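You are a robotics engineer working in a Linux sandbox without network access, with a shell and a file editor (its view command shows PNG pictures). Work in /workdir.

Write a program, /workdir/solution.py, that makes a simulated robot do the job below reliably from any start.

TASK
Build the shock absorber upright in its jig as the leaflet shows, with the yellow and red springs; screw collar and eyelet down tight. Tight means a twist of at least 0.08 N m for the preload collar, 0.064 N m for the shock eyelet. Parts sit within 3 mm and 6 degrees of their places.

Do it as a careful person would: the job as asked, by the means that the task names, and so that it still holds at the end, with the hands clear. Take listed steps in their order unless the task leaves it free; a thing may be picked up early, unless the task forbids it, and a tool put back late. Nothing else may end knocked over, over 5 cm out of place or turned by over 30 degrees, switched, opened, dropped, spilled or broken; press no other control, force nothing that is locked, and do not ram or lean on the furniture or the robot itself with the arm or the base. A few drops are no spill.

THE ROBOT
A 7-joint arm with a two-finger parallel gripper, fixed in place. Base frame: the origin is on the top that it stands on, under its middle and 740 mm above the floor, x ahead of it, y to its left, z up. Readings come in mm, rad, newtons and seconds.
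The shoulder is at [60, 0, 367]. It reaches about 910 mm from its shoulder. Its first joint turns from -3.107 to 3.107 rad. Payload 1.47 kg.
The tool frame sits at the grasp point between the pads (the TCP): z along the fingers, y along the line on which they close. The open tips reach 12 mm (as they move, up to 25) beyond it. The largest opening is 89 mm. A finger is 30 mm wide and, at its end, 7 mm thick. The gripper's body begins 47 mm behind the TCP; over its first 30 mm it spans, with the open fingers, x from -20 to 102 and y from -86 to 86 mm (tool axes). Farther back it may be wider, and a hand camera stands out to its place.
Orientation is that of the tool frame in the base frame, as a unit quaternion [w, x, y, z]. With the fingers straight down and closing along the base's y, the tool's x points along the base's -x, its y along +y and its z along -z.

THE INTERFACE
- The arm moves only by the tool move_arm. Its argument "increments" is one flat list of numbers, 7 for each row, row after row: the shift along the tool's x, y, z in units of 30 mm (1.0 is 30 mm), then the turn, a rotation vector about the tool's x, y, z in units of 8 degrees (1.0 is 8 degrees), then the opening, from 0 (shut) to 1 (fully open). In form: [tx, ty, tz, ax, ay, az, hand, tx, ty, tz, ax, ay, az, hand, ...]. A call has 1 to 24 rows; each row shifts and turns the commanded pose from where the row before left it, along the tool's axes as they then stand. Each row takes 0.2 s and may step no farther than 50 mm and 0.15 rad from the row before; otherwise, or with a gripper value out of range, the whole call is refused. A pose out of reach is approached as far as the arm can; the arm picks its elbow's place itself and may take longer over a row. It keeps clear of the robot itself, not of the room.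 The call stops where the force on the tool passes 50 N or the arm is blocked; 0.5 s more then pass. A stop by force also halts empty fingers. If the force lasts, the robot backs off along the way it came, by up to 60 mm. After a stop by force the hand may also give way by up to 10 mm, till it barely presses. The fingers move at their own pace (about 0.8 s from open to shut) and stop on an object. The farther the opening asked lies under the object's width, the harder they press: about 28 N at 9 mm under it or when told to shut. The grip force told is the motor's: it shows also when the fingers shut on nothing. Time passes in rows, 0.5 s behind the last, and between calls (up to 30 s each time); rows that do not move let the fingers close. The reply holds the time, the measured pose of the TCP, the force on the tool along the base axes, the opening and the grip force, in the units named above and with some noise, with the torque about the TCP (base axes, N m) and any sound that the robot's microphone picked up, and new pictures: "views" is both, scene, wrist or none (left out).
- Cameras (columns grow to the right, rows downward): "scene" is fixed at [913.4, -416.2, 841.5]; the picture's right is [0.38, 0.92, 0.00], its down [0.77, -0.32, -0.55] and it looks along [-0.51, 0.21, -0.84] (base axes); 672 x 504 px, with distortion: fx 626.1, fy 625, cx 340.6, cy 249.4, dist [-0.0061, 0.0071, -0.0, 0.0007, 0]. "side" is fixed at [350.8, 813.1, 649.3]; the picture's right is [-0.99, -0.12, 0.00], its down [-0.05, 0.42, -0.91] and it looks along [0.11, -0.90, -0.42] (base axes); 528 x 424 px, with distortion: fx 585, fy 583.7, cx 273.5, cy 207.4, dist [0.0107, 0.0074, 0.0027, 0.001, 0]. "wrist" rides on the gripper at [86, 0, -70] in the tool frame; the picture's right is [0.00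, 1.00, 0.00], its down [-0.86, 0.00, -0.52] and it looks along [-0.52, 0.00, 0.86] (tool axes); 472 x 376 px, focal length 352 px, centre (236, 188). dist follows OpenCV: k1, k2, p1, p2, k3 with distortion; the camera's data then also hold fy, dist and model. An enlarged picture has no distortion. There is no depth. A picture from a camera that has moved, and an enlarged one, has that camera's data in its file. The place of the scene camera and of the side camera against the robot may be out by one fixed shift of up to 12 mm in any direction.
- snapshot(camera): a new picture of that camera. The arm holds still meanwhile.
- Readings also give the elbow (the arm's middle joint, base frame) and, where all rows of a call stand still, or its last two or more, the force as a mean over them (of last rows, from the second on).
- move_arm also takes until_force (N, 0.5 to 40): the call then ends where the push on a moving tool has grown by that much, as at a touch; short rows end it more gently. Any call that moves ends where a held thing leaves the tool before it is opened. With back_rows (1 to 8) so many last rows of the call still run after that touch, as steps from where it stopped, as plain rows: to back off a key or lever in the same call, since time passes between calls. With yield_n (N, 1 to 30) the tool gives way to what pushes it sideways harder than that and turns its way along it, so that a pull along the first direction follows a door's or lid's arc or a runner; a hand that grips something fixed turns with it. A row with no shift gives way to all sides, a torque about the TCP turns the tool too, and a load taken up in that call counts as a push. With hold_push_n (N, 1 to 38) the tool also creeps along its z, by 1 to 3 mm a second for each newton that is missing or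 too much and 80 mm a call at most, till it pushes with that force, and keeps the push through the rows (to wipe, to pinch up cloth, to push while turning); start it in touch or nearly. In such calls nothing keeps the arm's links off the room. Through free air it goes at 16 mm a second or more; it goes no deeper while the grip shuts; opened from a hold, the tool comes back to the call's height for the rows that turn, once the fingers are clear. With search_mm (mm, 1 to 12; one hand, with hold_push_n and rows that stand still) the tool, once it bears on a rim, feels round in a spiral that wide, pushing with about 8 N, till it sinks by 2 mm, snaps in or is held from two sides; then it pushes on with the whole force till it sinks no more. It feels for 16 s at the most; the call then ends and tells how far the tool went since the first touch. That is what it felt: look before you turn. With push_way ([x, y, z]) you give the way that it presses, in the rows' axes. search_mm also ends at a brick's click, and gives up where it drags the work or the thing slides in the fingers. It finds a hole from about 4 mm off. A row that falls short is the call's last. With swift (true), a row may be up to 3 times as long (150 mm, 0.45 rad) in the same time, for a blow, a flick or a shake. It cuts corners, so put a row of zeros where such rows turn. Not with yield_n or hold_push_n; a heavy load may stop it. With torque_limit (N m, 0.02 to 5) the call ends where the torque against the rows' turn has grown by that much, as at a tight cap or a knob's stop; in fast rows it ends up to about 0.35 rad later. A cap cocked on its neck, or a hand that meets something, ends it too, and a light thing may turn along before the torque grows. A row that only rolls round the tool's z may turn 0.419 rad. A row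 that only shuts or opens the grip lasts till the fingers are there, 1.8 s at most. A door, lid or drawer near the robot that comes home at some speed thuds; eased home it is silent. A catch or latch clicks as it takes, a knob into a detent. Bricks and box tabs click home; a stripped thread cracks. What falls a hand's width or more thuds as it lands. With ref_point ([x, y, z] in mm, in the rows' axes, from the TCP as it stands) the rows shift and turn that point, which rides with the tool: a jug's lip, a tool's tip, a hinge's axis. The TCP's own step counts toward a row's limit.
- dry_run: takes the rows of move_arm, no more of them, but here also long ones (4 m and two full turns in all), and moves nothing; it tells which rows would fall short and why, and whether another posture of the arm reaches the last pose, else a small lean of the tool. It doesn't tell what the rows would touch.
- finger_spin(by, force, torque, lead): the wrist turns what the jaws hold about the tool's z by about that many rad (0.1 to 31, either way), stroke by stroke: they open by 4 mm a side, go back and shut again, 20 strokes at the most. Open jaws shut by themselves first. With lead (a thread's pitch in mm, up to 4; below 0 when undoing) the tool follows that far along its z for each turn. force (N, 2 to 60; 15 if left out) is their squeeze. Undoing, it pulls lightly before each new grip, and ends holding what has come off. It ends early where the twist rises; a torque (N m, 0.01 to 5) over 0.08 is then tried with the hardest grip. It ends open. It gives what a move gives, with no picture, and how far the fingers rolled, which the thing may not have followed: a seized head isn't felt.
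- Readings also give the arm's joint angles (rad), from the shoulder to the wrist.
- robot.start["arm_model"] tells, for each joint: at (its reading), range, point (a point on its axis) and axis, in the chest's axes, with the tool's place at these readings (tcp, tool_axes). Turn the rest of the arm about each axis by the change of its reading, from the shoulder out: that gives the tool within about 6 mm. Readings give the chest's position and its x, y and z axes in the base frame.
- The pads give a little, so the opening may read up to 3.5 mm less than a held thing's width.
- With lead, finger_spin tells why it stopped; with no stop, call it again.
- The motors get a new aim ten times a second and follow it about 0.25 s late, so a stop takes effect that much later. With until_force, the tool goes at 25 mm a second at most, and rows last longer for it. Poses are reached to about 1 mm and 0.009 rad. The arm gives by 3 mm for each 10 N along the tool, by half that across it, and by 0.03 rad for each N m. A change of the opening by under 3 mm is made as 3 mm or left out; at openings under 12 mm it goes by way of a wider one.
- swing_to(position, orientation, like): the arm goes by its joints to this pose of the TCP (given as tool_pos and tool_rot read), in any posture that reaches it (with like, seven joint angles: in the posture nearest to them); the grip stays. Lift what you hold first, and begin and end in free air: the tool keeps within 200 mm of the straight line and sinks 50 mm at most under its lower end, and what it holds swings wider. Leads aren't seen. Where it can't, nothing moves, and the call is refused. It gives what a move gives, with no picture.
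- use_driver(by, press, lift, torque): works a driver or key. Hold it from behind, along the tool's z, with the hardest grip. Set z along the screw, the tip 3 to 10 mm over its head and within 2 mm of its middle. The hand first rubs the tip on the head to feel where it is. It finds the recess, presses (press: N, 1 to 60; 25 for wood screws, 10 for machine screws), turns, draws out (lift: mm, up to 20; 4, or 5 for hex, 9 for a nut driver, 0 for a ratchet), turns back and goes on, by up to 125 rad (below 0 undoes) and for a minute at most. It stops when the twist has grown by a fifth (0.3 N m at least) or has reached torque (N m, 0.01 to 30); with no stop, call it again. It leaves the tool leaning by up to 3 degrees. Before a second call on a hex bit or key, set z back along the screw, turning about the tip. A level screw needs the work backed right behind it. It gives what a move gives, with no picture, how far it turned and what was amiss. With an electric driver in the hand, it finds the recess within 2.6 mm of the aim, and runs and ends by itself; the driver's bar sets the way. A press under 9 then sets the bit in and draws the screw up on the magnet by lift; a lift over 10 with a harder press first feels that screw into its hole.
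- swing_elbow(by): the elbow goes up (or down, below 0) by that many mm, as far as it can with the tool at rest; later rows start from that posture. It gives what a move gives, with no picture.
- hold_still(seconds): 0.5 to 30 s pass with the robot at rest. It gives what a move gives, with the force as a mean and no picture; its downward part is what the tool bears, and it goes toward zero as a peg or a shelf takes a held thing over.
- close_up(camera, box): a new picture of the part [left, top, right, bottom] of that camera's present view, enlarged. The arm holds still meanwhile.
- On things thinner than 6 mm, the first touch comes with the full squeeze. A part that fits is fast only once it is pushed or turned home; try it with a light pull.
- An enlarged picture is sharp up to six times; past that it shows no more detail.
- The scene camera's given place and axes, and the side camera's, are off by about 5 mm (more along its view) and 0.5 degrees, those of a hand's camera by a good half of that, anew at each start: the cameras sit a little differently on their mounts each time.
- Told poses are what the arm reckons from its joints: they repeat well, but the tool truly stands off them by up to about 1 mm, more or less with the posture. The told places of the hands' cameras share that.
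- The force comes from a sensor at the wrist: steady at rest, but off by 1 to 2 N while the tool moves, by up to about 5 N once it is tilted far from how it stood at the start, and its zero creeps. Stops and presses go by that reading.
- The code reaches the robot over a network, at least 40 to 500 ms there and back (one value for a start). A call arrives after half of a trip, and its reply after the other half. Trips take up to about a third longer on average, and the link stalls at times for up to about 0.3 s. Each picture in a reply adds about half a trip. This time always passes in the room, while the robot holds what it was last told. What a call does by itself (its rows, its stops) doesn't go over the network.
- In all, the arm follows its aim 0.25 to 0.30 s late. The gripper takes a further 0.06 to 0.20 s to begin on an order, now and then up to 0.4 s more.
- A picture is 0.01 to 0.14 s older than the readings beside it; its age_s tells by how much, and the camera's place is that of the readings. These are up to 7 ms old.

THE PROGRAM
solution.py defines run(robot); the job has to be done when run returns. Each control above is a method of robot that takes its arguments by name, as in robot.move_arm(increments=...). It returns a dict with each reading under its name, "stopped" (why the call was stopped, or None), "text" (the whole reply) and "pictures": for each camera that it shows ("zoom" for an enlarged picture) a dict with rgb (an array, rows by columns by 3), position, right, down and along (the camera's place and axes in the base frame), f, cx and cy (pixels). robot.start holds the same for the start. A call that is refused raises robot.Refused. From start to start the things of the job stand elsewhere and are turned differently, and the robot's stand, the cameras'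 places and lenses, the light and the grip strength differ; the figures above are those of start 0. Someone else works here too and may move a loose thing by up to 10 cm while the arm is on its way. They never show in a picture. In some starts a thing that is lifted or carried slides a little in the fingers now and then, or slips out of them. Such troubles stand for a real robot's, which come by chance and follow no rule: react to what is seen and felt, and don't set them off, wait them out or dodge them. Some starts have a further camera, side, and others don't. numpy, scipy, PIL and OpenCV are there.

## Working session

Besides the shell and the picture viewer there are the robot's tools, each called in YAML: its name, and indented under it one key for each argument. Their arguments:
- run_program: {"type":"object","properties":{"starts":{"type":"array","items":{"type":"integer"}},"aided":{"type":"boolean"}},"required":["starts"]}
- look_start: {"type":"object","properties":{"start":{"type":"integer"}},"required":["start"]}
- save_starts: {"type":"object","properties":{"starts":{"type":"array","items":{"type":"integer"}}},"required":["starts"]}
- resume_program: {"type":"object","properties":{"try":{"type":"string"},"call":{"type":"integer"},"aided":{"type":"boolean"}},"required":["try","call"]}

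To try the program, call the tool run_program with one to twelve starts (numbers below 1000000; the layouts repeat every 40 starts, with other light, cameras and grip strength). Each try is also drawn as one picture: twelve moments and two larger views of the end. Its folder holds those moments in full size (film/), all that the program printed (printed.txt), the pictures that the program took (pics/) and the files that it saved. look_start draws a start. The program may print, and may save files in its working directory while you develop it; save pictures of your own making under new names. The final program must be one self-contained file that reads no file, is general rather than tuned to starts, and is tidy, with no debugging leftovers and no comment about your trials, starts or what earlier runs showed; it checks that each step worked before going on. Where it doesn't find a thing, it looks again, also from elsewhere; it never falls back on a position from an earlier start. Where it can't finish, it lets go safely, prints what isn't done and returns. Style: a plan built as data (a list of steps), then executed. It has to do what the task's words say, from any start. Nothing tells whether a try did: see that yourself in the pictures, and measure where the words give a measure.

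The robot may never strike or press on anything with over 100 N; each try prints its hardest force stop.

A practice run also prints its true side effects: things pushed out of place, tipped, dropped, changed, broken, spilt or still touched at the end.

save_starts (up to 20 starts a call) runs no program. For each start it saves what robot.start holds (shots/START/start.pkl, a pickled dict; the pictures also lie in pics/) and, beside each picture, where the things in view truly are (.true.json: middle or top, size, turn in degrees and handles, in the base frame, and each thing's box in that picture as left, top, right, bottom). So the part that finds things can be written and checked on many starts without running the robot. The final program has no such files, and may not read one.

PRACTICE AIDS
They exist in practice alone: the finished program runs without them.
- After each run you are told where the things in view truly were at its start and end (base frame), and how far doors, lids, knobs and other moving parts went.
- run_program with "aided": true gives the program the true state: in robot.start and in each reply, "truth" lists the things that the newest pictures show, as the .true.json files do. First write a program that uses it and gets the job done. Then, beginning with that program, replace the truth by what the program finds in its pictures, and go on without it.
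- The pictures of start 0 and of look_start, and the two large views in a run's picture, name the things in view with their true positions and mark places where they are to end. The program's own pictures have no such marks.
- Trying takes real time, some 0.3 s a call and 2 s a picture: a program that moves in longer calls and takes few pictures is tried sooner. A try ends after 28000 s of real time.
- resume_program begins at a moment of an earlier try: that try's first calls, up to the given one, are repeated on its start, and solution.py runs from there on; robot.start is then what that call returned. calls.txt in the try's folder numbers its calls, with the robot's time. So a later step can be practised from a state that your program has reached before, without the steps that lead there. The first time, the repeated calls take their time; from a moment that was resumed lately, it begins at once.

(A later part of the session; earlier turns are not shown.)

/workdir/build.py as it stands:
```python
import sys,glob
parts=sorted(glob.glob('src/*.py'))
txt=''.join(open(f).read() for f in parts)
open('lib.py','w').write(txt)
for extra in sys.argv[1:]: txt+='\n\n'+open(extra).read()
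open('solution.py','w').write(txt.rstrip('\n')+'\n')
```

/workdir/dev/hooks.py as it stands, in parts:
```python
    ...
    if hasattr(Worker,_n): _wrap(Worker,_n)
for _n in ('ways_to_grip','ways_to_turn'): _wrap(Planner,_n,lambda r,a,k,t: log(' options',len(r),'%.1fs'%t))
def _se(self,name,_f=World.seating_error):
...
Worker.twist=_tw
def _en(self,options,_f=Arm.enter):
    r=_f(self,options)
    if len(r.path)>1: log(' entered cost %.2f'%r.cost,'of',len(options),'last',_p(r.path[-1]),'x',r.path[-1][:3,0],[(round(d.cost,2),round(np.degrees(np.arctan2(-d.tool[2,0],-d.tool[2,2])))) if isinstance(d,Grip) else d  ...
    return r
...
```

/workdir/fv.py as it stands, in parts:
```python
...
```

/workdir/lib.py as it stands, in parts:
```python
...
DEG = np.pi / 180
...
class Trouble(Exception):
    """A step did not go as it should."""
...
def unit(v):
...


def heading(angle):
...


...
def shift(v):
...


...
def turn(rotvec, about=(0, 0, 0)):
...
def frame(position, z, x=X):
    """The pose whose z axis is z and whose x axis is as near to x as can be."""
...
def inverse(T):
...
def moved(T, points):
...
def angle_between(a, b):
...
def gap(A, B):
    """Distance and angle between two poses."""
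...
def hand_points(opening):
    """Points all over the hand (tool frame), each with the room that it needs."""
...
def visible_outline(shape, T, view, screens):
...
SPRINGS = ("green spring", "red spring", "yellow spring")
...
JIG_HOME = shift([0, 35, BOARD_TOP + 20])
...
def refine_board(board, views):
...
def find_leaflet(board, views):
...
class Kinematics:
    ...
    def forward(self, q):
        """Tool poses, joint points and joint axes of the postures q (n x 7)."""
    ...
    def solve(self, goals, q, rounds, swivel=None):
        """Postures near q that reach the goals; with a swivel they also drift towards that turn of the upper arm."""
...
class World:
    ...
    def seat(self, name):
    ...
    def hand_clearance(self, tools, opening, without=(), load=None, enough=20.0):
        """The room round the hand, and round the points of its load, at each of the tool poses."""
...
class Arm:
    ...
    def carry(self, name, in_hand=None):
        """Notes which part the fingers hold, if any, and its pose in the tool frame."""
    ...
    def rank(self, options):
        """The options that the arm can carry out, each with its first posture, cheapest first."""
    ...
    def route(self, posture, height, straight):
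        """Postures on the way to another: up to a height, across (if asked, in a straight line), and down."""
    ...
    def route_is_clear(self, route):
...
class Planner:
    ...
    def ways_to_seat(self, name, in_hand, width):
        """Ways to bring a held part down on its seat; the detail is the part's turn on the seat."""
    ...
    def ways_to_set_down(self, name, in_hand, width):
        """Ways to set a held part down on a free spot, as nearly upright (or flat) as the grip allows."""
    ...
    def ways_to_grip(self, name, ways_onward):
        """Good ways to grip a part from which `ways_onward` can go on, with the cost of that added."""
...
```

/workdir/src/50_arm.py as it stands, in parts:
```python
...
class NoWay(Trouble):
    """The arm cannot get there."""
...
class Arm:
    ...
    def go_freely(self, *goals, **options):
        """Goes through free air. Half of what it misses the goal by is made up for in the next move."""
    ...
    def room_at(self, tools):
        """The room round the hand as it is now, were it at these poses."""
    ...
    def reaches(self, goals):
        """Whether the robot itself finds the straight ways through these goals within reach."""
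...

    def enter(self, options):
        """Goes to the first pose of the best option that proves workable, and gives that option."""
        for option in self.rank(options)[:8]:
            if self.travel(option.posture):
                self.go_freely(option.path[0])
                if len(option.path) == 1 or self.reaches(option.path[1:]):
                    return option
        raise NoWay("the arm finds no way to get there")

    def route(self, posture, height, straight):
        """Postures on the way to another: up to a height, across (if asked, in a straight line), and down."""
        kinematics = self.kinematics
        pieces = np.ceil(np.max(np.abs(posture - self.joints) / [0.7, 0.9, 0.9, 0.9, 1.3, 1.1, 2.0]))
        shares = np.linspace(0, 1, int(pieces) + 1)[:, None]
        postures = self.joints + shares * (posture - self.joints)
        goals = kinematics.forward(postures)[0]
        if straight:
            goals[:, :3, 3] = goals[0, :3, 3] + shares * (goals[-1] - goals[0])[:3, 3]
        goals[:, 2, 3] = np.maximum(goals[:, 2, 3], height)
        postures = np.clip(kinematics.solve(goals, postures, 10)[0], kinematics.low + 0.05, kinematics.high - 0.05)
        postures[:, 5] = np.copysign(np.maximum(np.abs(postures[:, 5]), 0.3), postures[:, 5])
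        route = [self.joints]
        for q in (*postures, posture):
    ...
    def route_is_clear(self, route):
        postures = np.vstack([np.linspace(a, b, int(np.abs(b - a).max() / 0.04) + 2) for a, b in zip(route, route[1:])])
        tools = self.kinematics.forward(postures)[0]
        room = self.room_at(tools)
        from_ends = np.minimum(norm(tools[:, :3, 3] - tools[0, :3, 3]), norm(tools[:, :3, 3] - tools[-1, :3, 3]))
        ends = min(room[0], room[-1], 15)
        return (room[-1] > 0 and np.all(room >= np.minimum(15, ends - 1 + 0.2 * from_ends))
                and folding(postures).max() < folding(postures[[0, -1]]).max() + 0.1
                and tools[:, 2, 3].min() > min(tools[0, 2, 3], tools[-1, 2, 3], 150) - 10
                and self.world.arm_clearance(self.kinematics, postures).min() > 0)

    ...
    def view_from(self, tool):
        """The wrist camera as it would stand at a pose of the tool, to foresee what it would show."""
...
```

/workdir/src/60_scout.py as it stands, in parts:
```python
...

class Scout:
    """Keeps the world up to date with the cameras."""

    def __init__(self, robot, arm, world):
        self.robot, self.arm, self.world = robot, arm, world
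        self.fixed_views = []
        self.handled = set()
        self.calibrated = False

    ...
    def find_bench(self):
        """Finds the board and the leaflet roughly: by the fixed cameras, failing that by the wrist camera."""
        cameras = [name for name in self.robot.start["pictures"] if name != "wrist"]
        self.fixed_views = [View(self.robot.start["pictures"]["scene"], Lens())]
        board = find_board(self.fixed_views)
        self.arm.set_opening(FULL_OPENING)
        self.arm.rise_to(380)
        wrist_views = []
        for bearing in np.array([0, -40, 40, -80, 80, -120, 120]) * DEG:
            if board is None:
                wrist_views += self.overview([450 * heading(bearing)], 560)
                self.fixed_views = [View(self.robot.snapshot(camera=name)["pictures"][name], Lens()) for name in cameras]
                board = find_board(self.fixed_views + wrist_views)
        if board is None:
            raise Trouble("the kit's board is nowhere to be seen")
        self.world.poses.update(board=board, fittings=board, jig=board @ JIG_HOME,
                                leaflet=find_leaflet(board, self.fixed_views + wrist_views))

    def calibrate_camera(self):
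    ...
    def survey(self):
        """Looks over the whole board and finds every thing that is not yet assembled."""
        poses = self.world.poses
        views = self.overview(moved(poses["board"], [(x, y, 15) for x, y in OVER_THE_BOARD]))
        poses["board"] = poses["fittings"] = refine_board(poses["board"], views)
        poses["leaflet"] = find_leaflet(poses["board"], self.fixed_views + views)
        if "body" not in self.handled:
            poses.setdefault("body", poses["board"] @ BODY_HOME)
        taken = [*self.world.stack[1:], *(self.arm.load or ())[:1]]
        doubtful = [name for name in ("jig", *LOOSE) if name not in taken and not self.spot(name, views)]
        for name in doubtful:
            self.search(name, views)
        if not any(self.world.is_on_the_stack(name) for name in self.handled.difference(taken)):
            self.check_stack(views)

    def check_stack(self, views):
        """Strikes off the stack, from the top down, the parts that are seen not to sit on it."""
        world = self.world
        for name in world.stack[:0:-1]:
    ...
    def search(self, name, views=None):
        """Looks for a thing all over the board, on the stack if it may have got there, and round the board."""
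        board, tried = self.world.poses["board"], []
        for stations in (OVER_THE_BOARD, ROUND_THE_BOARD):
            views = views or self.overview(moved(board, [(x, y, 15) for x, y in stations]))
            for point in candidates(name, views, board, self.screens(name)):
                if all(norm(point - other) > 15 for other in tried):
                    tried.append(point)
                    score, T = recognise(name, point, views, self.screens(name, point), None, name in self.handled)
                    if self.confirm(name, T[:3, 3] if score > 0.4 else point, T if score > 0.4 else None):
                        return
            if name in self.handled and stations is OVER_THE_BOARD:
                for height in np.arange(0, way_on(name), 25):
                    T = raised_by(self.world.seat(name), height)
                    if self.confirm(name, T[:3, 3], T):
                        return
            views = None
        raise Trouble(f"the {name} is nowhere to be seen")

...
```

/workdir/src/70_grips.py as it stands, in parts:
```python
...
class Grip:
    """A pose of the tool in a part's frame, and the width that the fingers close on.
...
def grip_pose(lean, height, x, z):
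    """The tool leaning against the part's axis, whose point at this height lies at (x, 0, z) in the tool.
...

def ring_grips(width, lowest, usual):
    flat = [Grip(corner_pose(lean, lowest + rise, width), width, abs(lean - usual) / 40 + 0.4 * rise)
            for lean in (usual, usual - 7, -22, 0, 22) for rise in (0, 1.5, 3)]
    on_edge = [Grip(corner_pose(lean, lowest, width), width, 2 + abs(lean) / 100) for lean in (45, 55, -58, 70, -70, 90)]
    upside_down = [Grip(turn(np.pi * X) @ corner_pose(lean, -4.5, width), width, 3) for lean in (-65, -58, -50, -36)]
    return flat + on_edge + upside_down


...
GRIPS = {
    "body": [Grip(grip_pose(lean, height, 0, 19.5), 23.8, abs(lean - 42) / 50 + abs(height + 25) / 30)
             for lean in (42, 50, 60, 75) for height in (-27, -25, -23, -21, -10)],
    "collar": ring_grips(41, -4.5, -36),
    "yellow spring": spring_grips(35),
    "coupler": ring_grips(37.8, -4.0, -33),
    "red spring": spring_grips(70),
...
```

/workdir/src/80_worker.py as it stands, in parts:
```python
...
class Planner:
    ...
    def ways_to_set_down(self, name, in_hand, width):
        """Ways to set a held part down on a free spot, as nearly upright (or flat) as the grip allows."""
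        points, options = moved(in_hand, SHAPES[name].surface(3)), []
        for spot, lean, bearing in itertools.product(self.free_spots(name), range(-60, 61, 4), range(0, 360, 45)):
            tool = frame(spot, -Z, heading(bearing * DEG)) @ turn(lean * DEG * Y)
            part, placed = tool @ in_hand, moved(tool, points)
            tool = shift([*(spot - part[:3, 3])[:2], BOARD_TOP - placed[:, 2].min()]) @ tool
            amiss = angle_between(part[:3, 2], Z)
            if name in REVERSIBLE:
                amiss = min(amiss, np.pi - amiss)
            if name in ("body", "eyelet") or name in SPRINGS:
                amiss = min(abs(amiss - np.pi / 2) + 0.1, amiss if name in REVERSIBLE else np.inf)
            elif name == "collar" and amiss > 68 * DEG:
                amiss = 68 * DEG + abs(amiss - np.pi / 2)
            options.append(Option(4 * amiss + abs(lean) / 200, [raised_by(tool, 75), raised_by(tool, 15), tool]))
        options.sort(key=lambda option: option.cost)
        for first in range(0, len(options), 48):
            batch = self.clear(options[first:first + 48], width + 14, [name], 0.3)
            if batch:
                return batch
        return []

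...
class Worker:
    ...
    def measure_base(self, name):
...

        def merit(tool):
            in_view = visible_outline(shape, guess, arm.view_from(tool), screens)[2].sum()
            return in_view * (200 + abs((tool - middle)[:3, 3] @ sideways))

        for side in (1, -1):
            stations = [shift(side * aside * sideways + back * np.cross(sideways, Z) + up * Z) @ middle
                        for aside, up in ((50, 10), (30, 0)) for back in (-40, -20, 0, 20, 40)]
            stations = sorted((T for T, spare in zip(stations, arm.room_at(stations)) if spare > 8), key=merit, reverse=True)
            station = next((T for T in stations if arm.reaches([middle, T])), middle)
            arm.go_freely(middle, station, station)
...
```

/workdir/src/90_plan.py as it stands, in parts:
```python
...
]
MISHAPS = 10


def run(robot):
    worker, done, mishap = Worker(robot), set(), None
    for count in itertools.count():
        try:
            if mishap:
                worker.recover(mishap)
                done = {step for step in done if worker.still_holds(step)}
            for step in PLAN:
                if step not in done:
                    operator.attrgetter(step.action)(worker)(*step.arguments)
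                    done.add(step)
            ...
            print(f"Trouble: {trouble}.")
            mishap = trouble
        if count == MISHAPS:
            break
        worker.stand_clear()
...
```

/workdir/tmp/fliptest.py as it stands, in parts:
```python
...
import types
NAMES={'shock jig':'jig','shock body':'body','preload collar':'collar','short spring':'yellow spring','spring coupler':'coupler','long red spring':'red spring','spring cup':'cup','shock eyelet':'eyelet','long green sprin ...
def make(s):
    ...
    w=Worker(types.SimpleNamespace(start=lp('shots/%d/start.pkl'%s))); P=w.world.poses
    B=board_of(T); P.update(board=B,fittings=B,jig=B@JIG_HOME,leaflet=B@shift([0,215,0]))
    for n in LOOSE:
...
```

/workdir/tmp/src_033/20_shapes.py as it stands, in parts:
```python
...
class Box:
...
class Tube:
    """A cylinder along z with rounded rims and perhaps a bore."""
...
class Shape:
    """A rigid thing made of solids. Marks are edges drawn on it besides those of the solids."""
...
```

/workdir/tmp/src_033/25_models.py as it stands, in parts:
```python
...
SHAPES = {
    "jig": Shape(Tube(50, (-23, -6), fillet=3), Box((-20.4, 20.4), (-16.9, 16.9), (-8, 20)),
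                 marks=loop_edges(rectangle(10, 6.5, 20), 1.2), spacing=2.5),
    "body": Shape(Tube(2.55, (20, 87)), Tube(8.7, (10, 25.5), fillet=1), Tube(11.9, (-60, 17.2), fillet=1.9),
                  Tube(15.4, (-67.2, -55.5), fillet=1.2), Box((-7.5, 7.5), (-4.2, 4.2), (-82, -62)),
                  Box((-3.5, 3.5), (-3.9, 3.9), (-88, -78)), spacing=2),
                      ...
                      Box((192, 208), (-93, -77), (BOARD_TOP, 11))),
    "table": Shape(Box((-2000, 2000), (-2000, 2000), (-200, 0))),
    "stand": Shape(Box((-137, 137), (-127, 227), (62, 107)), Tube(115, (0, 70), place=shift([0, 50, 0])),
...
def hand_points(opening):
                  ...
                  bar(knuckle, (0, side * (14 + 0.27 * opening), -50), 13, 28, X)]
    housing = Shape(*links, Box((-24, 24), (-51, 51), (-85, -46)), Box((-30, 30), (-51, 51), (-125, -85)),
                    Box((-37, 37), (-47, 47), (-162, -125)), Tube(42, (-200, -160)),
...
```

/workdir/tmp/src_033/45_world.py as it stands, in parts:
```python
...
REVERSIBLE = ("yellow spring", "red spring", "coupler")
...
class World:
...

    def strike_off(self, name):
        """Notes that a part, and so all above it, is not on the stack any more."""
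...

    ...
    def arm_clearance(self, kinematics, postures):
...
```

```bash
cd /workdir; grep -B40 -m1 "rod is not" runs/035_start9/log.txt | grep -E "until_force|fit |best |entered|rec " | sed -e 's/, /,/g; s/ q \[[^]]*\]//; s/  */ /g; s/T \[[^]]*\]//' | cut -c1-185; grep -A400 -m1 "rod is not" runs/035_start9/log.txt | grep -E "letgo|until_force|fit (eye|body)|best (eye|cup)|entered|seating" | sed -e 's/, /,/g; s/ q \[[^]]*\]//; s/  */ /g; s/T \[[^]]*\]//' | cut -c1-185 | head -14
```

```text
1265.8 fit eyelet 0.85 [-3.4,2.0,27.0] ax[-0.907,-0.174,-0.384] yaw99.4 d [-0.07,0.04,-0.02] r [-0.16,-0.11,0.12] TRUE [502.0,80.0,224.0] tilt3 yaw180.0
1265.8 best eyelet 0.85 [-3.6,2.1,27.2] ax[-0.907,-0.173,-0.385] yaw99.2 0.8s
1270.0 #870 move_ 21 {'until_force': 3.5} [502.0,54.7,228.8] F [0.0,0.6,0.8]  w 20.4 stopped in row 9: the force on the tool changed by as much as was asked; the commanded pose now lies
1271.0 fit eyelet 0.84 [-3.3,2.2,27.0] ax[-0.908,-0.174,-0.38] yaw99.4 d [0.02,0.16,0.08] r [-0.12,0.21,-0.08] TRUE [502.0,80.0,224.0] tilt3 yaw180.0
1271.0 best eyelet 0.84 [-3.6,2.2,27.3] ax[-0.906,-0.174,-0.387] yaw99.3 0.8s
1275.2 #874 move_ 22 {'until_force': 3.5} [502.4,55.8,228.8] F [-0.3,0.4,1.0]  w 20.4 stopped in row 9: the force on the tool changed by as much as was asked; the commanded pose now lie
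1276.2 fit eyelet 0.85 [-3.4,2.2,27.1] ax[-0.908,-0.172,-0.382] yaw99.2 d [-0.02,0.04,0.04] r [-0.05,-0.13,-0.13] TRUE [502.0,82.0,225.0] tilt3 yaw180.0
1276.2 best eyelet 0.85 [-3.6,2.2,27.4] ax[-0.906,-0.174,-0.386] yaw99.5 0.7s
1280.3 #878 move_ 22 {'until_force': 3.5} [502.3,53.1,228.7] F [-0.2,0.5,1.2]  w 20.4 stopped in row 9: the force on the tool changed by as much as was asked; the commanded pose now lie
1281.3 fit eyelet 0.84 [-3.4,2.3,27.1] ax[-0.909,-0.172,-0.381] yaw99.2 d [-0.03,0.04,0.02] r [-0.1,0.08,-0.03] TRUE [502.0,79.0,224.0] tilt3 yaw180.0
1281.3 best eyelet 0.85 [-3.6,2.3,27.3] ax[-0.907,-0.174,-0.384] yaw99.5 0.9s
1285.5 #882 move_ 22 {'until_force': 3.5} [500.0,53.9,228.8] F [-0.1,0.5,0.8]  w 20.4 stopped in row 9: the force on the tool changed by as much as was asked; the commanded pose now lie
1286.5 fit eyelet 0.83 [-3.4,2.2,27.1] ax[-0.908,-0.173,-0.382] yaw99.3 d [-0.02,-0.06,0.01] r [-0.01,-0.13,0.05] TRUE [500.0,80.0,224.0] tilt3 yaw179.0
1286.5 best eyelet 0.84 [-3.6,2.2,27.3] ax[-0.906,-0.175,-0.385] yaw99.4 0.8s
1290.7 #886 move_ 22 {'until_force': 3.5} [503.4,54.3,228.7] F [0.0,0.5,1.0]  w 20.4 stopped in row 9: the force on the tool changed by as much as was asked; the commanded pose now lies
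1291.7 fit eyelet 0.85 [-3.4,2.2,27.2] ax[-0.907,-0.173,-0.383] yaw99.2 d [0.01,0.01,0.05] r [-0.01,-0.04,-0.03] TRUE [503.0,81.0,225.0] tilt3 yaw179.0
1291.7 best eyelet 0.85 [-3.5,2.2,27.3] ax[-0.907,-0.173,-0.384] yaw99.0 0.8s
1298.3 #890 move_ 21 {'until_force': 3.5} [502.4,56.6,216.6] F [0.1,0.7,0.2]  w 20.4 
1336.1 seating cup beside 0.4 above -0.5 lean 1.2
1351.3 entered cost 0.54 of 2 last [500.4,49.3,219.3] ax[0.073,0.921,-0.383] yaw-68.1 x [0.16,-0.39,-0.91] []
1356.8 best cup 0.59 [499.3,76.9,182.1] ax[-0.047,-0.002,0.999] yaw179.5 0.5s
1356.8 fit body 0.50 [499.3,76.9,115.0] ax[-0.0,0.0,1.0] yaw179.5 d [0.03,0.06,-0.28] r [-0.0,-0.0,-0.0] TRUE [499.0,76.0,115.0] tilt0 yaw177.0
1358.2 fit eyelet 0.84 [-3.5,2.3,27.2] ax[-0.907,-0.173,-0.384] yaw99.2 d [-0.06,0.05,-0.02] r [-0.05,-0.07,-0.02] TRUE [500.0,76.0,235.0] tilt3 yaw179.0
1358.2 best eyelet 0.85 [-3.5,2.3,27.3] ax[-0.908,-0.171,-0.383] yaw98.9 0.6s
1365.0 #943 move_ 21 {'until_force': 3.5} [499.9,50.5,220.1] F [-0.2,0.5,0.8]  w 20.4 stopped in row 19: the force on the tool changed by as much as was asked; the commanded pose now li
1366.2 letgo eyelet [499.2,76.9,212.5] ax[-0.003,-0.002,1.0] yaw179.5 height -0.1
1375.6 seating eyelet beside 1.3 above -0.2 lean 0.3
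1386.6 entered cost 1.63 of 6 last [494.8,75.9,234.8] ax[0.258,-0.013,-0.966] yaw177.0 x [-0.96,0.05,-0.26] [180]
1389.9 #960 move_ 13 {'until_force': 7} [503.6,75.1,234.6] F [0.1,0.1,0.3]  w 30.0 
1579.0 seating eyelet beside 1.3 above -5.0 lean 0.4
```

```bash
cd /workdir; for r in runs/03[345]_*; do grep -h -A1 "best cup.*ax\[.*, \(1.0\|0.99[0-9]\)\]" $r/log.txt | grep -A1 -B1 "fit body" | sed -e 's/, /,/g; s/  */ /g' | awk -v r=${r#runs/} '/best cup/{c=$4" "$5" "$6} /fit body/{print r,c,"| body",$4,$5,$13}'; done | head -50; python3 fv.py 035_start9 'cup measure_base:eyelet' 0 4
```

```text
033_start11 0.71 [499.8,-25.2,182.0] ax[-0.001,0.018,1.0] | body 0.72 [499.9,-24.6,115.2] [499.0,-25.0,115.0]
033_start12 0.87 [498.9,175.9,182.8] ax[-0.014,0.005,1.0] | body 0.79 [498.6,174.9,116.1] [499.0,175.0,115.0]
033_start14 0.72 [499.0,175.1,181.8] ax[-0.002,0.026,1.0] | body 0.66 [498.8,175.6,115.0] [499.0,175.0,115.0]
033_start15 0.59 [449.6,-24.6,182.2] ax[-0.003,0.016,1.0] | body 0.57 [449.4,-24.3,115.5] [450.0,-25.0,115.0]
033_start17 0.73 [406.8,-299.8,182.3] ax[0.009,0.009,1.0] | body 0.66 [406.8,-300.0,115.7] [407.0,-299.0,115.0]
033_start18 0.66 [449.9,25.2,182.5] ax[0.017,-0.011,1.0] | body 0.61 [449.9,25.1,115.6] [450.0,25.0,115.0]
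033_start2 0.82 [406.3,-301.4,183.0] ax[0.011,0.005,1.0] | body 0.78 [405.9,-300.7,116.2] [407.0,-300.0,115.0]
033_start20 0.77 [500.9,124.4,182.9] ax[-0.005,0.058,0.998] | body 0.80 [500.8,124.8,116.1] [500.0,126.0,115.0]
033_start3 0.72 [400.0,24.7,182.6] ax[-0.007,-0.016,1.0] | body 0.69 [399.9,24.9,115.9] [400.0,25.0,115.0]
033_start5 0.68 [399.7,75.3,182.0] ax[0.006,0.052,0.999] | body 0.68 [399.3,74.9,115.3] [399.0,75.0,115.0]
033_start6 0.80 [499.1,24.4,182.3] ax[0.019,0.004,1.0] | body 0.78 [499.3,24.1,115.6] [499.0,26.0,115.0]
033_start8 0.74 [499.0,174.4,182.3] ax[-0.009,-0.008,1.0] | body 0.66 [499.4,174.9,115.2] [500.0,175.0,115.0]
034_start21 0.83 [451.7,75.8,183.2] ax[-0.005,0.023,1.0] | body 0.81 [451.3,75.8,116.3] [450.0,76.0,115.0]
034_start22 0.63 [448.9,176.6,182.1] ax[0.005,0.007,1.0] | body 0.55 [449.3,176.2,115.3] [449.0,176.0,115.0]
034_start23 0.67 [500.5,77.0,182.6] ax[0.0,0.01,1.0] | body 0.61 [500.3,76.3,115.9] [500.0,76.0,115.0]
034_start24 0.58 [399.6,123.9,182.2] ax[-0.008,-0.006,1.0] | body 0.56 [399.5,123.6,115.4] [399.0,125.0,115.0]
034_start25 0.59 [400.3,77.4,182.5] ax[0.0,0.013,1.0] | body 0.59 [399.8,76.7,115.7] [400.0,75.0,115.0]
034_start26 0.64 [122.6,500.1,182.5] ax[0.026,-0.017,1.0] | body 0.50 [123.6,500.4,115.8] [124.0,500.0,115.0]
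034_start27 0.69 [500.7,174.3,182.6] ax[0.001,0.022,1.0] | body 0.61 [499.9,174.6,116.0] [500.0,176.0,115.0]
034_start28 0.90 [499.8,24.0,183.1] ax[0.004,0.007,1.0] | body 0.88 [499.9,24.4,116.4] [500.0,25.0,115.0]
034_start29 0.70 [498.7,27.4,182.4] ax[0.005,0.016,1.0] | body 0.62 [498.8,27.1,115.7] [499.0,26.0,115.0]
034_start30 0.59 [500.0,178.0,182.5] ax[0.001,0.014,1.0] | body 0.58 [499.7,177.9,115.7] [499.0,176.0,115.0]
034_start31 0.77 [498.5,175.8,182.7] ax[0.021,-0.01,1.0] | body 0.73 [499.1,175.6,115.9] [500.0,176.0,115.0]
034_start32 0.57 [399.0,25.1,183.0] ax[0.007,-0.015,1.0] | body 0.49 [398.8,25.5,116.3] [399.0,25.0,115.0]
035_start0 0.59 [407.2,-298.8,182.6] ax[0.003,-0.028,1.0] | body 0.52 [407.3,-298.4,115.8] [406.0,-300.0,115.0]
035_start33 0.62 [448.9,176.2,182.5] ax[0.002,0.021,1.0] | body 0.58 [449.1,176.4,115.8] [450.0,175.0,115.0]
035_start34 0.65 [399.8,126.6,182.2] ax[-0.024,-0.03,0.999] | body 0.59 [399.3,126.6,115.1] [399.0,126.0,115.0]
035_start35 0.67 [450.5,176.7,182.5] ax[-0.002,-0.028,1.0] | body 0.55 [450.4,176.2,115.8] [450.0,175.0,115.0]
035_start35 0.70 [450.4,177.1,182.6] ax[-0.016,-0.03,0.999] | body 0.67 [450.0,177.4,115.6] [450.0,175.0,115.0]
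035_start36 0.71 [449.5,176.2,182.1] ax[-0.006,0.016,1.0] | body 0.59 [449.2,176.1,115.3] [449.0,176.0,115.0]
035_start38 0.69 [450.8,123.7,181.7] ax[-0.008,0.042,0.999] | body 0.62 [450.9,124.0,115.0] [451.0,125.0,115.0]
035_start4 0.61 [499.9,26.5,182.5] ax[0.017,0.001,1.0] | body 0.51 [500.0,26.1,115.7] [499.0,26.0,115.0]
035_start7 0.66 [449.8,125.3,182.7] ax[-0.006,-0.025,1.0] | body 0.60 [449.4,125.1,115.8] [450.0,125.0,115.0]
035_start9 0.49 [500.7,80.2,181.3] ax[-0.023,-0.031,0.999] | body 0.46 [501.2,80.6,114.4] [499.0,76.0,115.0]
035_start9 0.59 [499.3,76.9,182.1] ax[-0.047,-0.002,0.999] | body 0.50 [499.3,76.9,115.0] [499.0,76.0,115.0]
```

View /workdir/tmp/m.png

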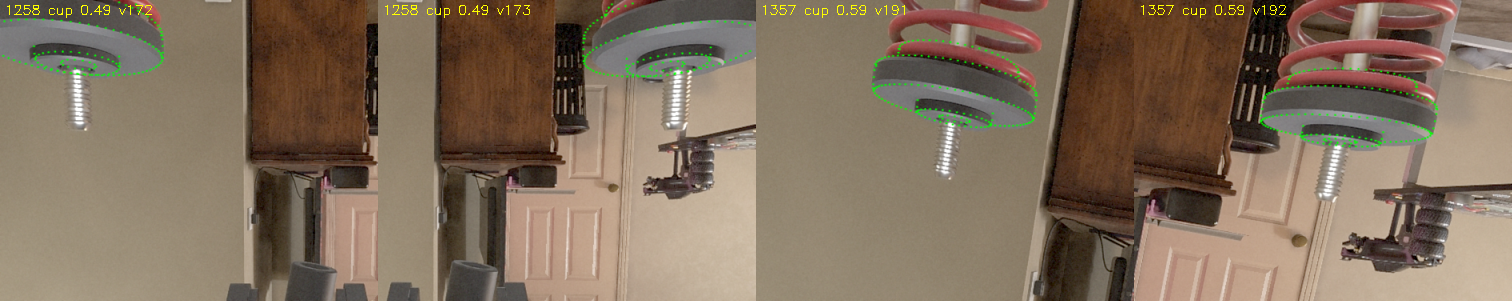

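```bash
cd /workdir; rm -rf tmp/src_036; cp -r src tmp/src_036; python3 - <<'E'
import re
def sub(f,a,b,n=1):
    s=open(f).read(); assert s.count(a)>=1,(f,a); assert n==0 or s.count(a)==n,(f,a,s.count(a)); open(f,'w').write(s.replace(a,b))
f='src/25_models.py'
sub(f,'''    "table": Shape(''','''    "back wall": Shape(Box((-900, 1500), (490, 700), (0, 2000)), Tube(40, (0, 230), place=shift([-545, 455, 0])),
                       Tube(50, (0, 180), place=shift([530, 440, 0]))),
    "end wall": Shape(Box((-800, -590), (-600, 700), (0, 2000))),
    "table": Shape(''')
sub(f,"Box((-24, 24), (-51, 51), (-85, -46))","Box((-28, 28), (-51, 51), (-85, -46))")
f='src/45_world.py'
sub(f,'''    def strike_off(self''','''    def place_board(self, T):
        """Notes the board's pose, and with it that of the bench's surroundings."""
        self.poses.update(dict.fromkeys(("board", "fittings", "back wall", "end wall"), T))

    def strike_off(self''')
f='src/60_scout.py'
sub(f,'''        self.world.poses.update(board=board, fittings=board, jig=board @ JIG_HOME,
                                leaflet=find_leaflet(board, self.fixed_views + wrist_views))
''','''        self.world.place_board(board)
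        self.world.poses.update(jig=board @ JIG_HOME, leaflet=find_leaflet(board, self.fixed_views + wrist_views))
''')
sub(f,'''        poses["board"] = poses["fittings"] = refine_board(poses["board"], views)
''','''        self.world.place_board(refine_board(poses["board"], views))
''')
sub(f,'''        for name in doubtful:
            self.search(name, views)
''','''        for name in doubtful:
            if name == "jig" or name in self.handled:
                self.search(name, views)
            elif not self.arm.load:
                # A part that is missing now is looked for again when its turn comes.
                with contextlib.suppress(Missing):
                    self.search(name, views)
''')
sub(f,'''raise Trouble(f"the {name} is nowhere to be seen")''','''raise Missing(f"the {name} is nowhere to be seen")''')
sub(f,'''class Scout:''','''class Missing(Trouble):
    """A thing cannot be found."""


class Scout:''')
f='src/50_arm.py'
sub(f,'''                    return option
        raise NoWay("the arm finds no way to get there")
''','''                    return option
        if options and make_room and self.make_room():
            return self.enter(options, make_room=False)
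        raise NoWay("the arm finds no way to get there")

    def make_room(self):
        """Draws the hand away from what is close by. Tells whether there was need and a way."""
        ways = [unit(np.array(way, float)) for way in itertools.product((-1, 0, 1), (-1, 0, 1), (0, 1)) if any(way)]
        paths = np.array([[shift(distance * way) @ self.aim for distance in (0, 8, 16, 28, 40, 55)] for way in ways])
        room = self.room_at(paths).reshape(paths.shape[:2])
        for k in np.argsort(-room.sum(1))[:4]:
            if room[k, 0] < min(18, room[k, -1], room[k].min() + 0.3) and self.reaches(paths[k, -1:]):
                self.go_freely(paths[k, -1], step=12)
                return True
        return False
''')
sub(f,"    def enter(self, options):","    def enter(self, options, make_room=True):")
sub(f,'''        room = self.room_at(tools)
        from_ends''','''        room, arm_room = self.room_at(tools), self.world.arm_clearance(self.kinematics, postures)
        from_ends''')
sub(f,"self.world.arm_clearance(self.kinematics, postures).min() > 0)","arm_room.min() > min(arm_room[0] - 2, 0))")
f='src/70_grips.py'
sub(f,'''    "body": [Grip(grip_pose(lean, height, 0, 19.5), 23.8, abs(lean - 42) / 50 + abs(height + 25) / 30)
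             for lean in (42, 50, 60, 75) for height in (-27, -25, -23, -21, -10)],
''','''    "body": body_grips(),
''')
sub(f,'''def ring_grips(''','''def body_grips():
    leaning = [(lean, height, abs(lean - 42) / 50) for lean in (42, 50, 60, 75) for height in (-27, -25, -23, -21, -10)]
    square = [(lean, height, 2) for lean in (90, -90) for height in range(-39, 10, 3)]
    return [Grip(grip_pose(lean, height, 0, 19.5), 23.8, cost + abs(height + 25) / 30) for lean, height, cost in leaning + square]


def ring_grips(''')
sub(f,"ring_grips(41, -4.5, -36)","ring_grips(41, -4.5, -37)")
sub(f,'"coupler": ring_grips(37.8, -4.0, -33)','"coupler": ring_grips(37.8, -4.0, -39)')
f='src/80_worker.py'
sub(f,'''            amiss = angle_between(part[:3, 2], Z)
            if name in REVERSIBLE:
                amiss = min(amiss, np.pi - amiss)
            if name in ("body", "eyelet") or name in SPRINGS:
''','''            amiss = angle_between(part[:3, 1 if name == "eyelet" else 2], Z)
            if name in (*REVERSIBLE, "eyelet"):
                amiss = min(amiss, np.pi - amiss)
            if name in ("body", *SPRINGS):
''')
sub(f,'''        def merit(tool):
            in_view = visible_outline(shape, guess, arm.view_from(tool), screens)[2].sum()
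            return in_view * (200 + abs((tool - middle)[:3, 3] @ sideways))

        for side in (1, -1):
            stations = [shift(side * aside * sideways + back * np.cross(sideways, Z) + up * Z) @ middle
                        for aside, up in ((50, 10), (30, 0)) for back in (-40, -20, 0, 20, 40)]
''','''        def merit(tool):
            marks = [(shape, guess, screens)] + [(SHAPES["cup"], world.poses["cup"], ())] * (name == "eyelet")
            in_view = [visible_outline(mark, T, arm.view_from(tool), hiding)[2].sum() for mark, T, hiding in marks]
            return np.prod(in_view) ** (1 / len(marks)) * (200 + abs((tool - middle)[:3, 3] @ sideways)) / (1 + 4 * gap(tool, middle)[1])

        for side in (1, -1):
            stations = [shift(side * aside * sideways + back * np.cross(sideways, Z) + up * Z) @ middle @ turn(dip * DEG * Y)
                        for aside, up in ((50, 10), (30, 0)) for back in (-40, -20, 0, 20, 40) for dip in (0, 30)]
''')
f='src/90_plan.py'
s=open(f).read()
s=s.replace('MISHAPS = 10\n','# So many mishaps in a row, with no step gained, end the work.\nPATIENCE = 7\n')
s=s.replace('''    for count in itertools.count():
''','''    furthest = in_a_row = 0
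    while in_a_row < PATIENCE:
''').replace('''            mishap = trouble
        if count == MISHAPS:
            break
''','''            mishap = trouble
        in_a_row = 1 if len(done) > furthest else in_a_row + 1
        furthest = max(furthest, len(done))
''')
open(f,'w').write(s)
E
sed -i 's/def _en(self,options,_f=Arm.enter):/def _en(self,options,make_room=True,_f=Arm.enter):/; s/r=_f(self,options)$/r=_f(self,options,make_room)/' dev/hooks.py
sed -i "s/for _n in ('ways_to_grip','ways_to_turn'):/_wrap(Arm,'make_room',lambda r,a,k,t: log(' made room',r))\nfor _n in ('ways_to_grip','ways_to_turn'):/" dev/hooks.py
sed -i 's/P.update(board=B,fittings=B,/w.world.place_board(B); P.update(/' tmp/fliptest.py
python3 build.py; sed -n 1,110p src/20_shapes.py | grep -n "class Shape" -A45; python3 tmp/noway.py | grep -v clearance
```

```text
25 cup 24 24 [np.float64(0.6), np.float64(0.6), np.float64(0.6), np.float64(0.7), np.float64(0.8), np.float64(0.9), np.float64(1.1), np.float64(1.1)] room now [13.03985293]
    [0, 0, 0, 0, 0, 0, 0, 0, 0, 0, 0, 0, 0, 0]
    [0, 0, 0, 0, 0, 0, 0, 0, 0, 0, 0, 0, 0, 0]
    [0, 0, 0, 0, 0, 0, 0, 0, 0, 0, 0, 0, 0, 0]
35 collar 24 24 [np.float64(1.1), np.float64(1.1), np.float64(1.2), np.float64(1.2), np.float64(1.3), np.float64(1.4), np.float64(1.4), np.float64(1.4)] room now [-1.50854828]
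    [0, 0, 0, 0, 0, 0, 0, 0, 0, 0, 0, 0, 0, 0]
    [0, 0, 0, 0, 0, 0, 0, 0, 0, 0, 0, 0, 0, 0]
    [0, 0, 0, 0, 0, 0, 0, 0, 0, 0, 0, 0, 0, 0]
33 collar 0 0 [] room now [20.]
36 body 0 0 [] room now [20.]
```

```bash
cd /workdir; cat > tmp/t2.py <<'E'
import sys; sys.path.insert(0,'.'); sys.path.insert(0,'tmp')
from fliptest import *
_watch=__import__('signal').alarm(550)
def stub(arm):
    arm.reaches=lambda goals: True
    def go(T,**k):
        arm.joints=arm.kinematics.solve(T[None],arm.joints[None],20)[0][0]; arm.tool=arm.aim=T
    arm.go_freely=go
cases={25:('cup',[-12.2,0.9,21.9],[0.643,-0.097,-0.76],[0.85,0.47,-0.81,2.36,0.15,1.12,2.77],37.6,['collar','yellow spring','coupler','red spring']),
35:('collar',[-12.2,0.2,24.3],[0.663,0.001,-0.749],[0.63,0.5,-0.04,1.98,-0.11,1.12,1.0],39.8,[])}
for s,(n,p,a,q,width,st) in cases.items():
    w=make(s); P=w.world.poses; arm=w.arm; stub(arm)
    for k in st: P[k]=w.world.seat(k); w.world.stack.append(k)
    P.pop(n,None)
    arm.joints=np.array(q); arm.tool=arm.aim=arm.kinematics.forward(arm.joints[None])[0][0]; arm.width=width
    arm.carry(n,frame(p,a,Y)); t0=arm.tool[:3,3]
    print(arm.make_room(),arm.tool[:3,3]-t0,arm.room_at([arm.tool]))
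    r=arm.rank(w.planner.ways_to_seat(*arm.load,width))
    for o in r[:2]: print('   ',[int(bool(arm.route_is_clear(arm.route(o.posture,h,st)))) for st in (1,0) for h in (0,140,190,250,310,380,460)])
out=[]
for s in range(39):
    try: w=make(s)
    except Exception as e: print(s,'skip',repr(e)); continue
    walls=[n for n in w.world.poses if 'wall' not in n]
    for n in walls: w.world.poses.pop(n)
    out.append((s,round(float(w.world.arm_clearance(w.arm.kinematics,w.arm.joints[None])[0])),round(float(w.arm.room_at([w.arm.tool])[0]))))
print([o for o in out if min(o[1:])<20])
w=make(1); w.world.stack.pop(); P=w.world.poses
P['body']=frame([664.7,139.8,20.5],[-0.991,-0.133,-0.034],heading(-82.4*DEG))
for f in (w.planner.ways_to_seat,w.planner.ways_to_set_down):
    t0=time.time(); r=w.planner.ways_to_grip('body',f); print('body',len(r),[(lean(o.detail[0]),round(o.cost,1),o.detail[1]) for o in r[:4]],time.time()-t0)
w=make(37); P=w.world.poses
P['eyelet']=frame([594,32,16.5],[0,-1,0.2],Z)
r=w.planner.ways_to_grip('eyelet',w.planner.ways_to_set_down); print(len(r))
ih=inverse(r[0].path[-1])@P['eyelet']; o=w.arm.rank(w.planner.ways_to_set_down('eyelet',ih,r[0].detail[0].width))[0]; print((o.path[-1]@ih).round(2))
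E
python3 tmp/t2.py
```

```text
True [  0. -55.   0.] [20.]
    [0, 0, 0, 1, 1, 1, 1, 0, 0, 0, 1, 1, 1, 1]
    [0, 0, 0, 1, 1, 1, 1, 0, 0, 0, 1, 1, 1, 1]
True [-38.89087297  38.89087297   0.        ] [20.]
    [0, 0, 0, 1, 1, 1, 1, 0, 0, 0, 1, 1, 1, 1]
    [0, 0, 0, 0, 1, 1, 1, 0, 0, 0, 0, 1, 1, 1]
19 skip FileNotFoundError(2, 'No such file or directory')
[(36, 20, -10)]
body 5 [(-90, np.float64(4.6), 39.8), (-90, np.float64(4.8), 39.8), (-90, np.float64(6.1), 31.8), (-90, np.float64(6.2), 31.8)] 1.6375114917755127
body 8 [(90, np.float64(4.5), 39.8), (-90, np.float64(4.5), 39.8), (90, np.float64(4.6), 39.8), (-90, np.float64(4.7), 39.8)] 5.7344069480896
0Traceback (most recent call last):
  File "/workdir/tmp/t2.py", line 35, in <module>
    ih=inverse(r[0].path[-1])@P['eyelet']; o=w.arm.rank(w.planner.ways_to_set_down('eyelet',ih,r[0].detail[0].width))[0]; print((o.path[-1]@ih).round(2))
               ~^^^
IndexError: list index out of range
```

```bash
cd /workdir; cat > tmp/t3.py <<'E'
import sys; sys.path.insert(0,'.'); sys.path.insert(0,'tmp')
from fliptest import *
_watch=__import__('signal').alarm(550)
w=make(36); B=w.world.poses['board']; T=inverse(B)@w.arm.tool; print(T.round(2))
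pts=moved(T,hand_points(89)[0]); print(pts.min(0),pts.max(0))
for n in w.world.poses: print(n,w.world.hand_clearance([w.arm.tool],89,[k for k in w.world.poses if k!=n]))
w=make(37); P=w.world.poses
for n in ('red spring','yellow spring','coupler','collar','cup'): P.pop(n,None)
for yaw in (0,45,90,200):
    P['eyelet']=frame([594,32,17],heading(yaw*DEG)+0.2*Z,Z)
    t0=time.time()
    r=w.planner.ways_to_grip('eyelet',w.planner.ways_to_set_down); print(len(r),time.time()-t0)
    ih=inverse(r[0].path[-1])@P['eyelet']; o=w.arm.rank(w.planner.ways_to_set_down('eyelet',ih,r[0].detail[0].width))[0]; print((o.path[-1]@ih)[:3].T.round(2).tolist())
E
python3 tmp/t3.py
```

```text
[[  1.   -0.    0.    3.8]
 [ -0.   -1.    0.  412.2]
 [  0.    0.   -1.  310.2]
 [  0.    0.    0.    1. ]]
[-52.2        325.51092569 297.59107238] [116.28468617 498.88907431 510.2       ]
table [20.]
stand [20.]
board [20.]
fittings [20.]
back wall [-10.38907431]
end wall [20.]
jig [20.]
leaflet [20.]
body [20.]
red spring [20.]
yellow spring [20.]
collar [20.]
cup [20.]
eyelet [20.]
coupler [20.]
13 16.97052240371704
[[0.65, 0.65, 0.41], [0.29, 0.29, -0.91], [-0.71, 0.71, -0.0], [590.0, 30.0, 16.15]]
14 18.707075834274292
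[[0.65, 0.65, 0.41], [-0.29, -0.29, 0.91], [0.71, -0.71, -0.0], [590.0, 30.0, 16.15]]
13 16.97173237800598
[[0.65, 0.65, 0.41], [0.29, 0.29, -0.91], [-0.71, 0.71, -0.0], [590.0, 30.0, 16.15]]
14 18.11899757385254
[[0.65, 0.65, 0.41], [0.29, 0.29, -0.91], [-0.71, 0.71, 0.0], [590.0, 30.0, 16.15]]
```

View /workdir/runs/035_start36/film/00_0s.png

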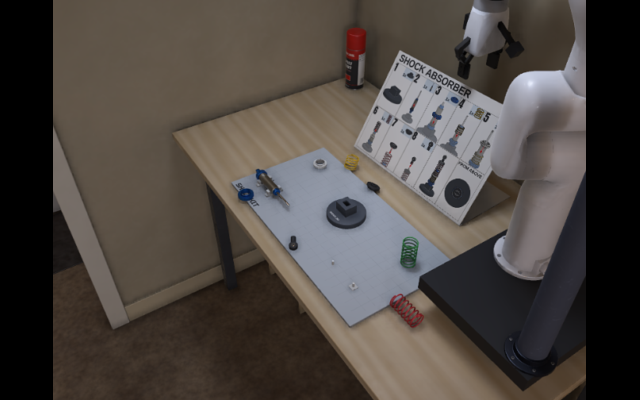

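```bash
cd /workdir; python3 build.py dev/hooks.py dev/drops.py
```

```text
(no output)
```

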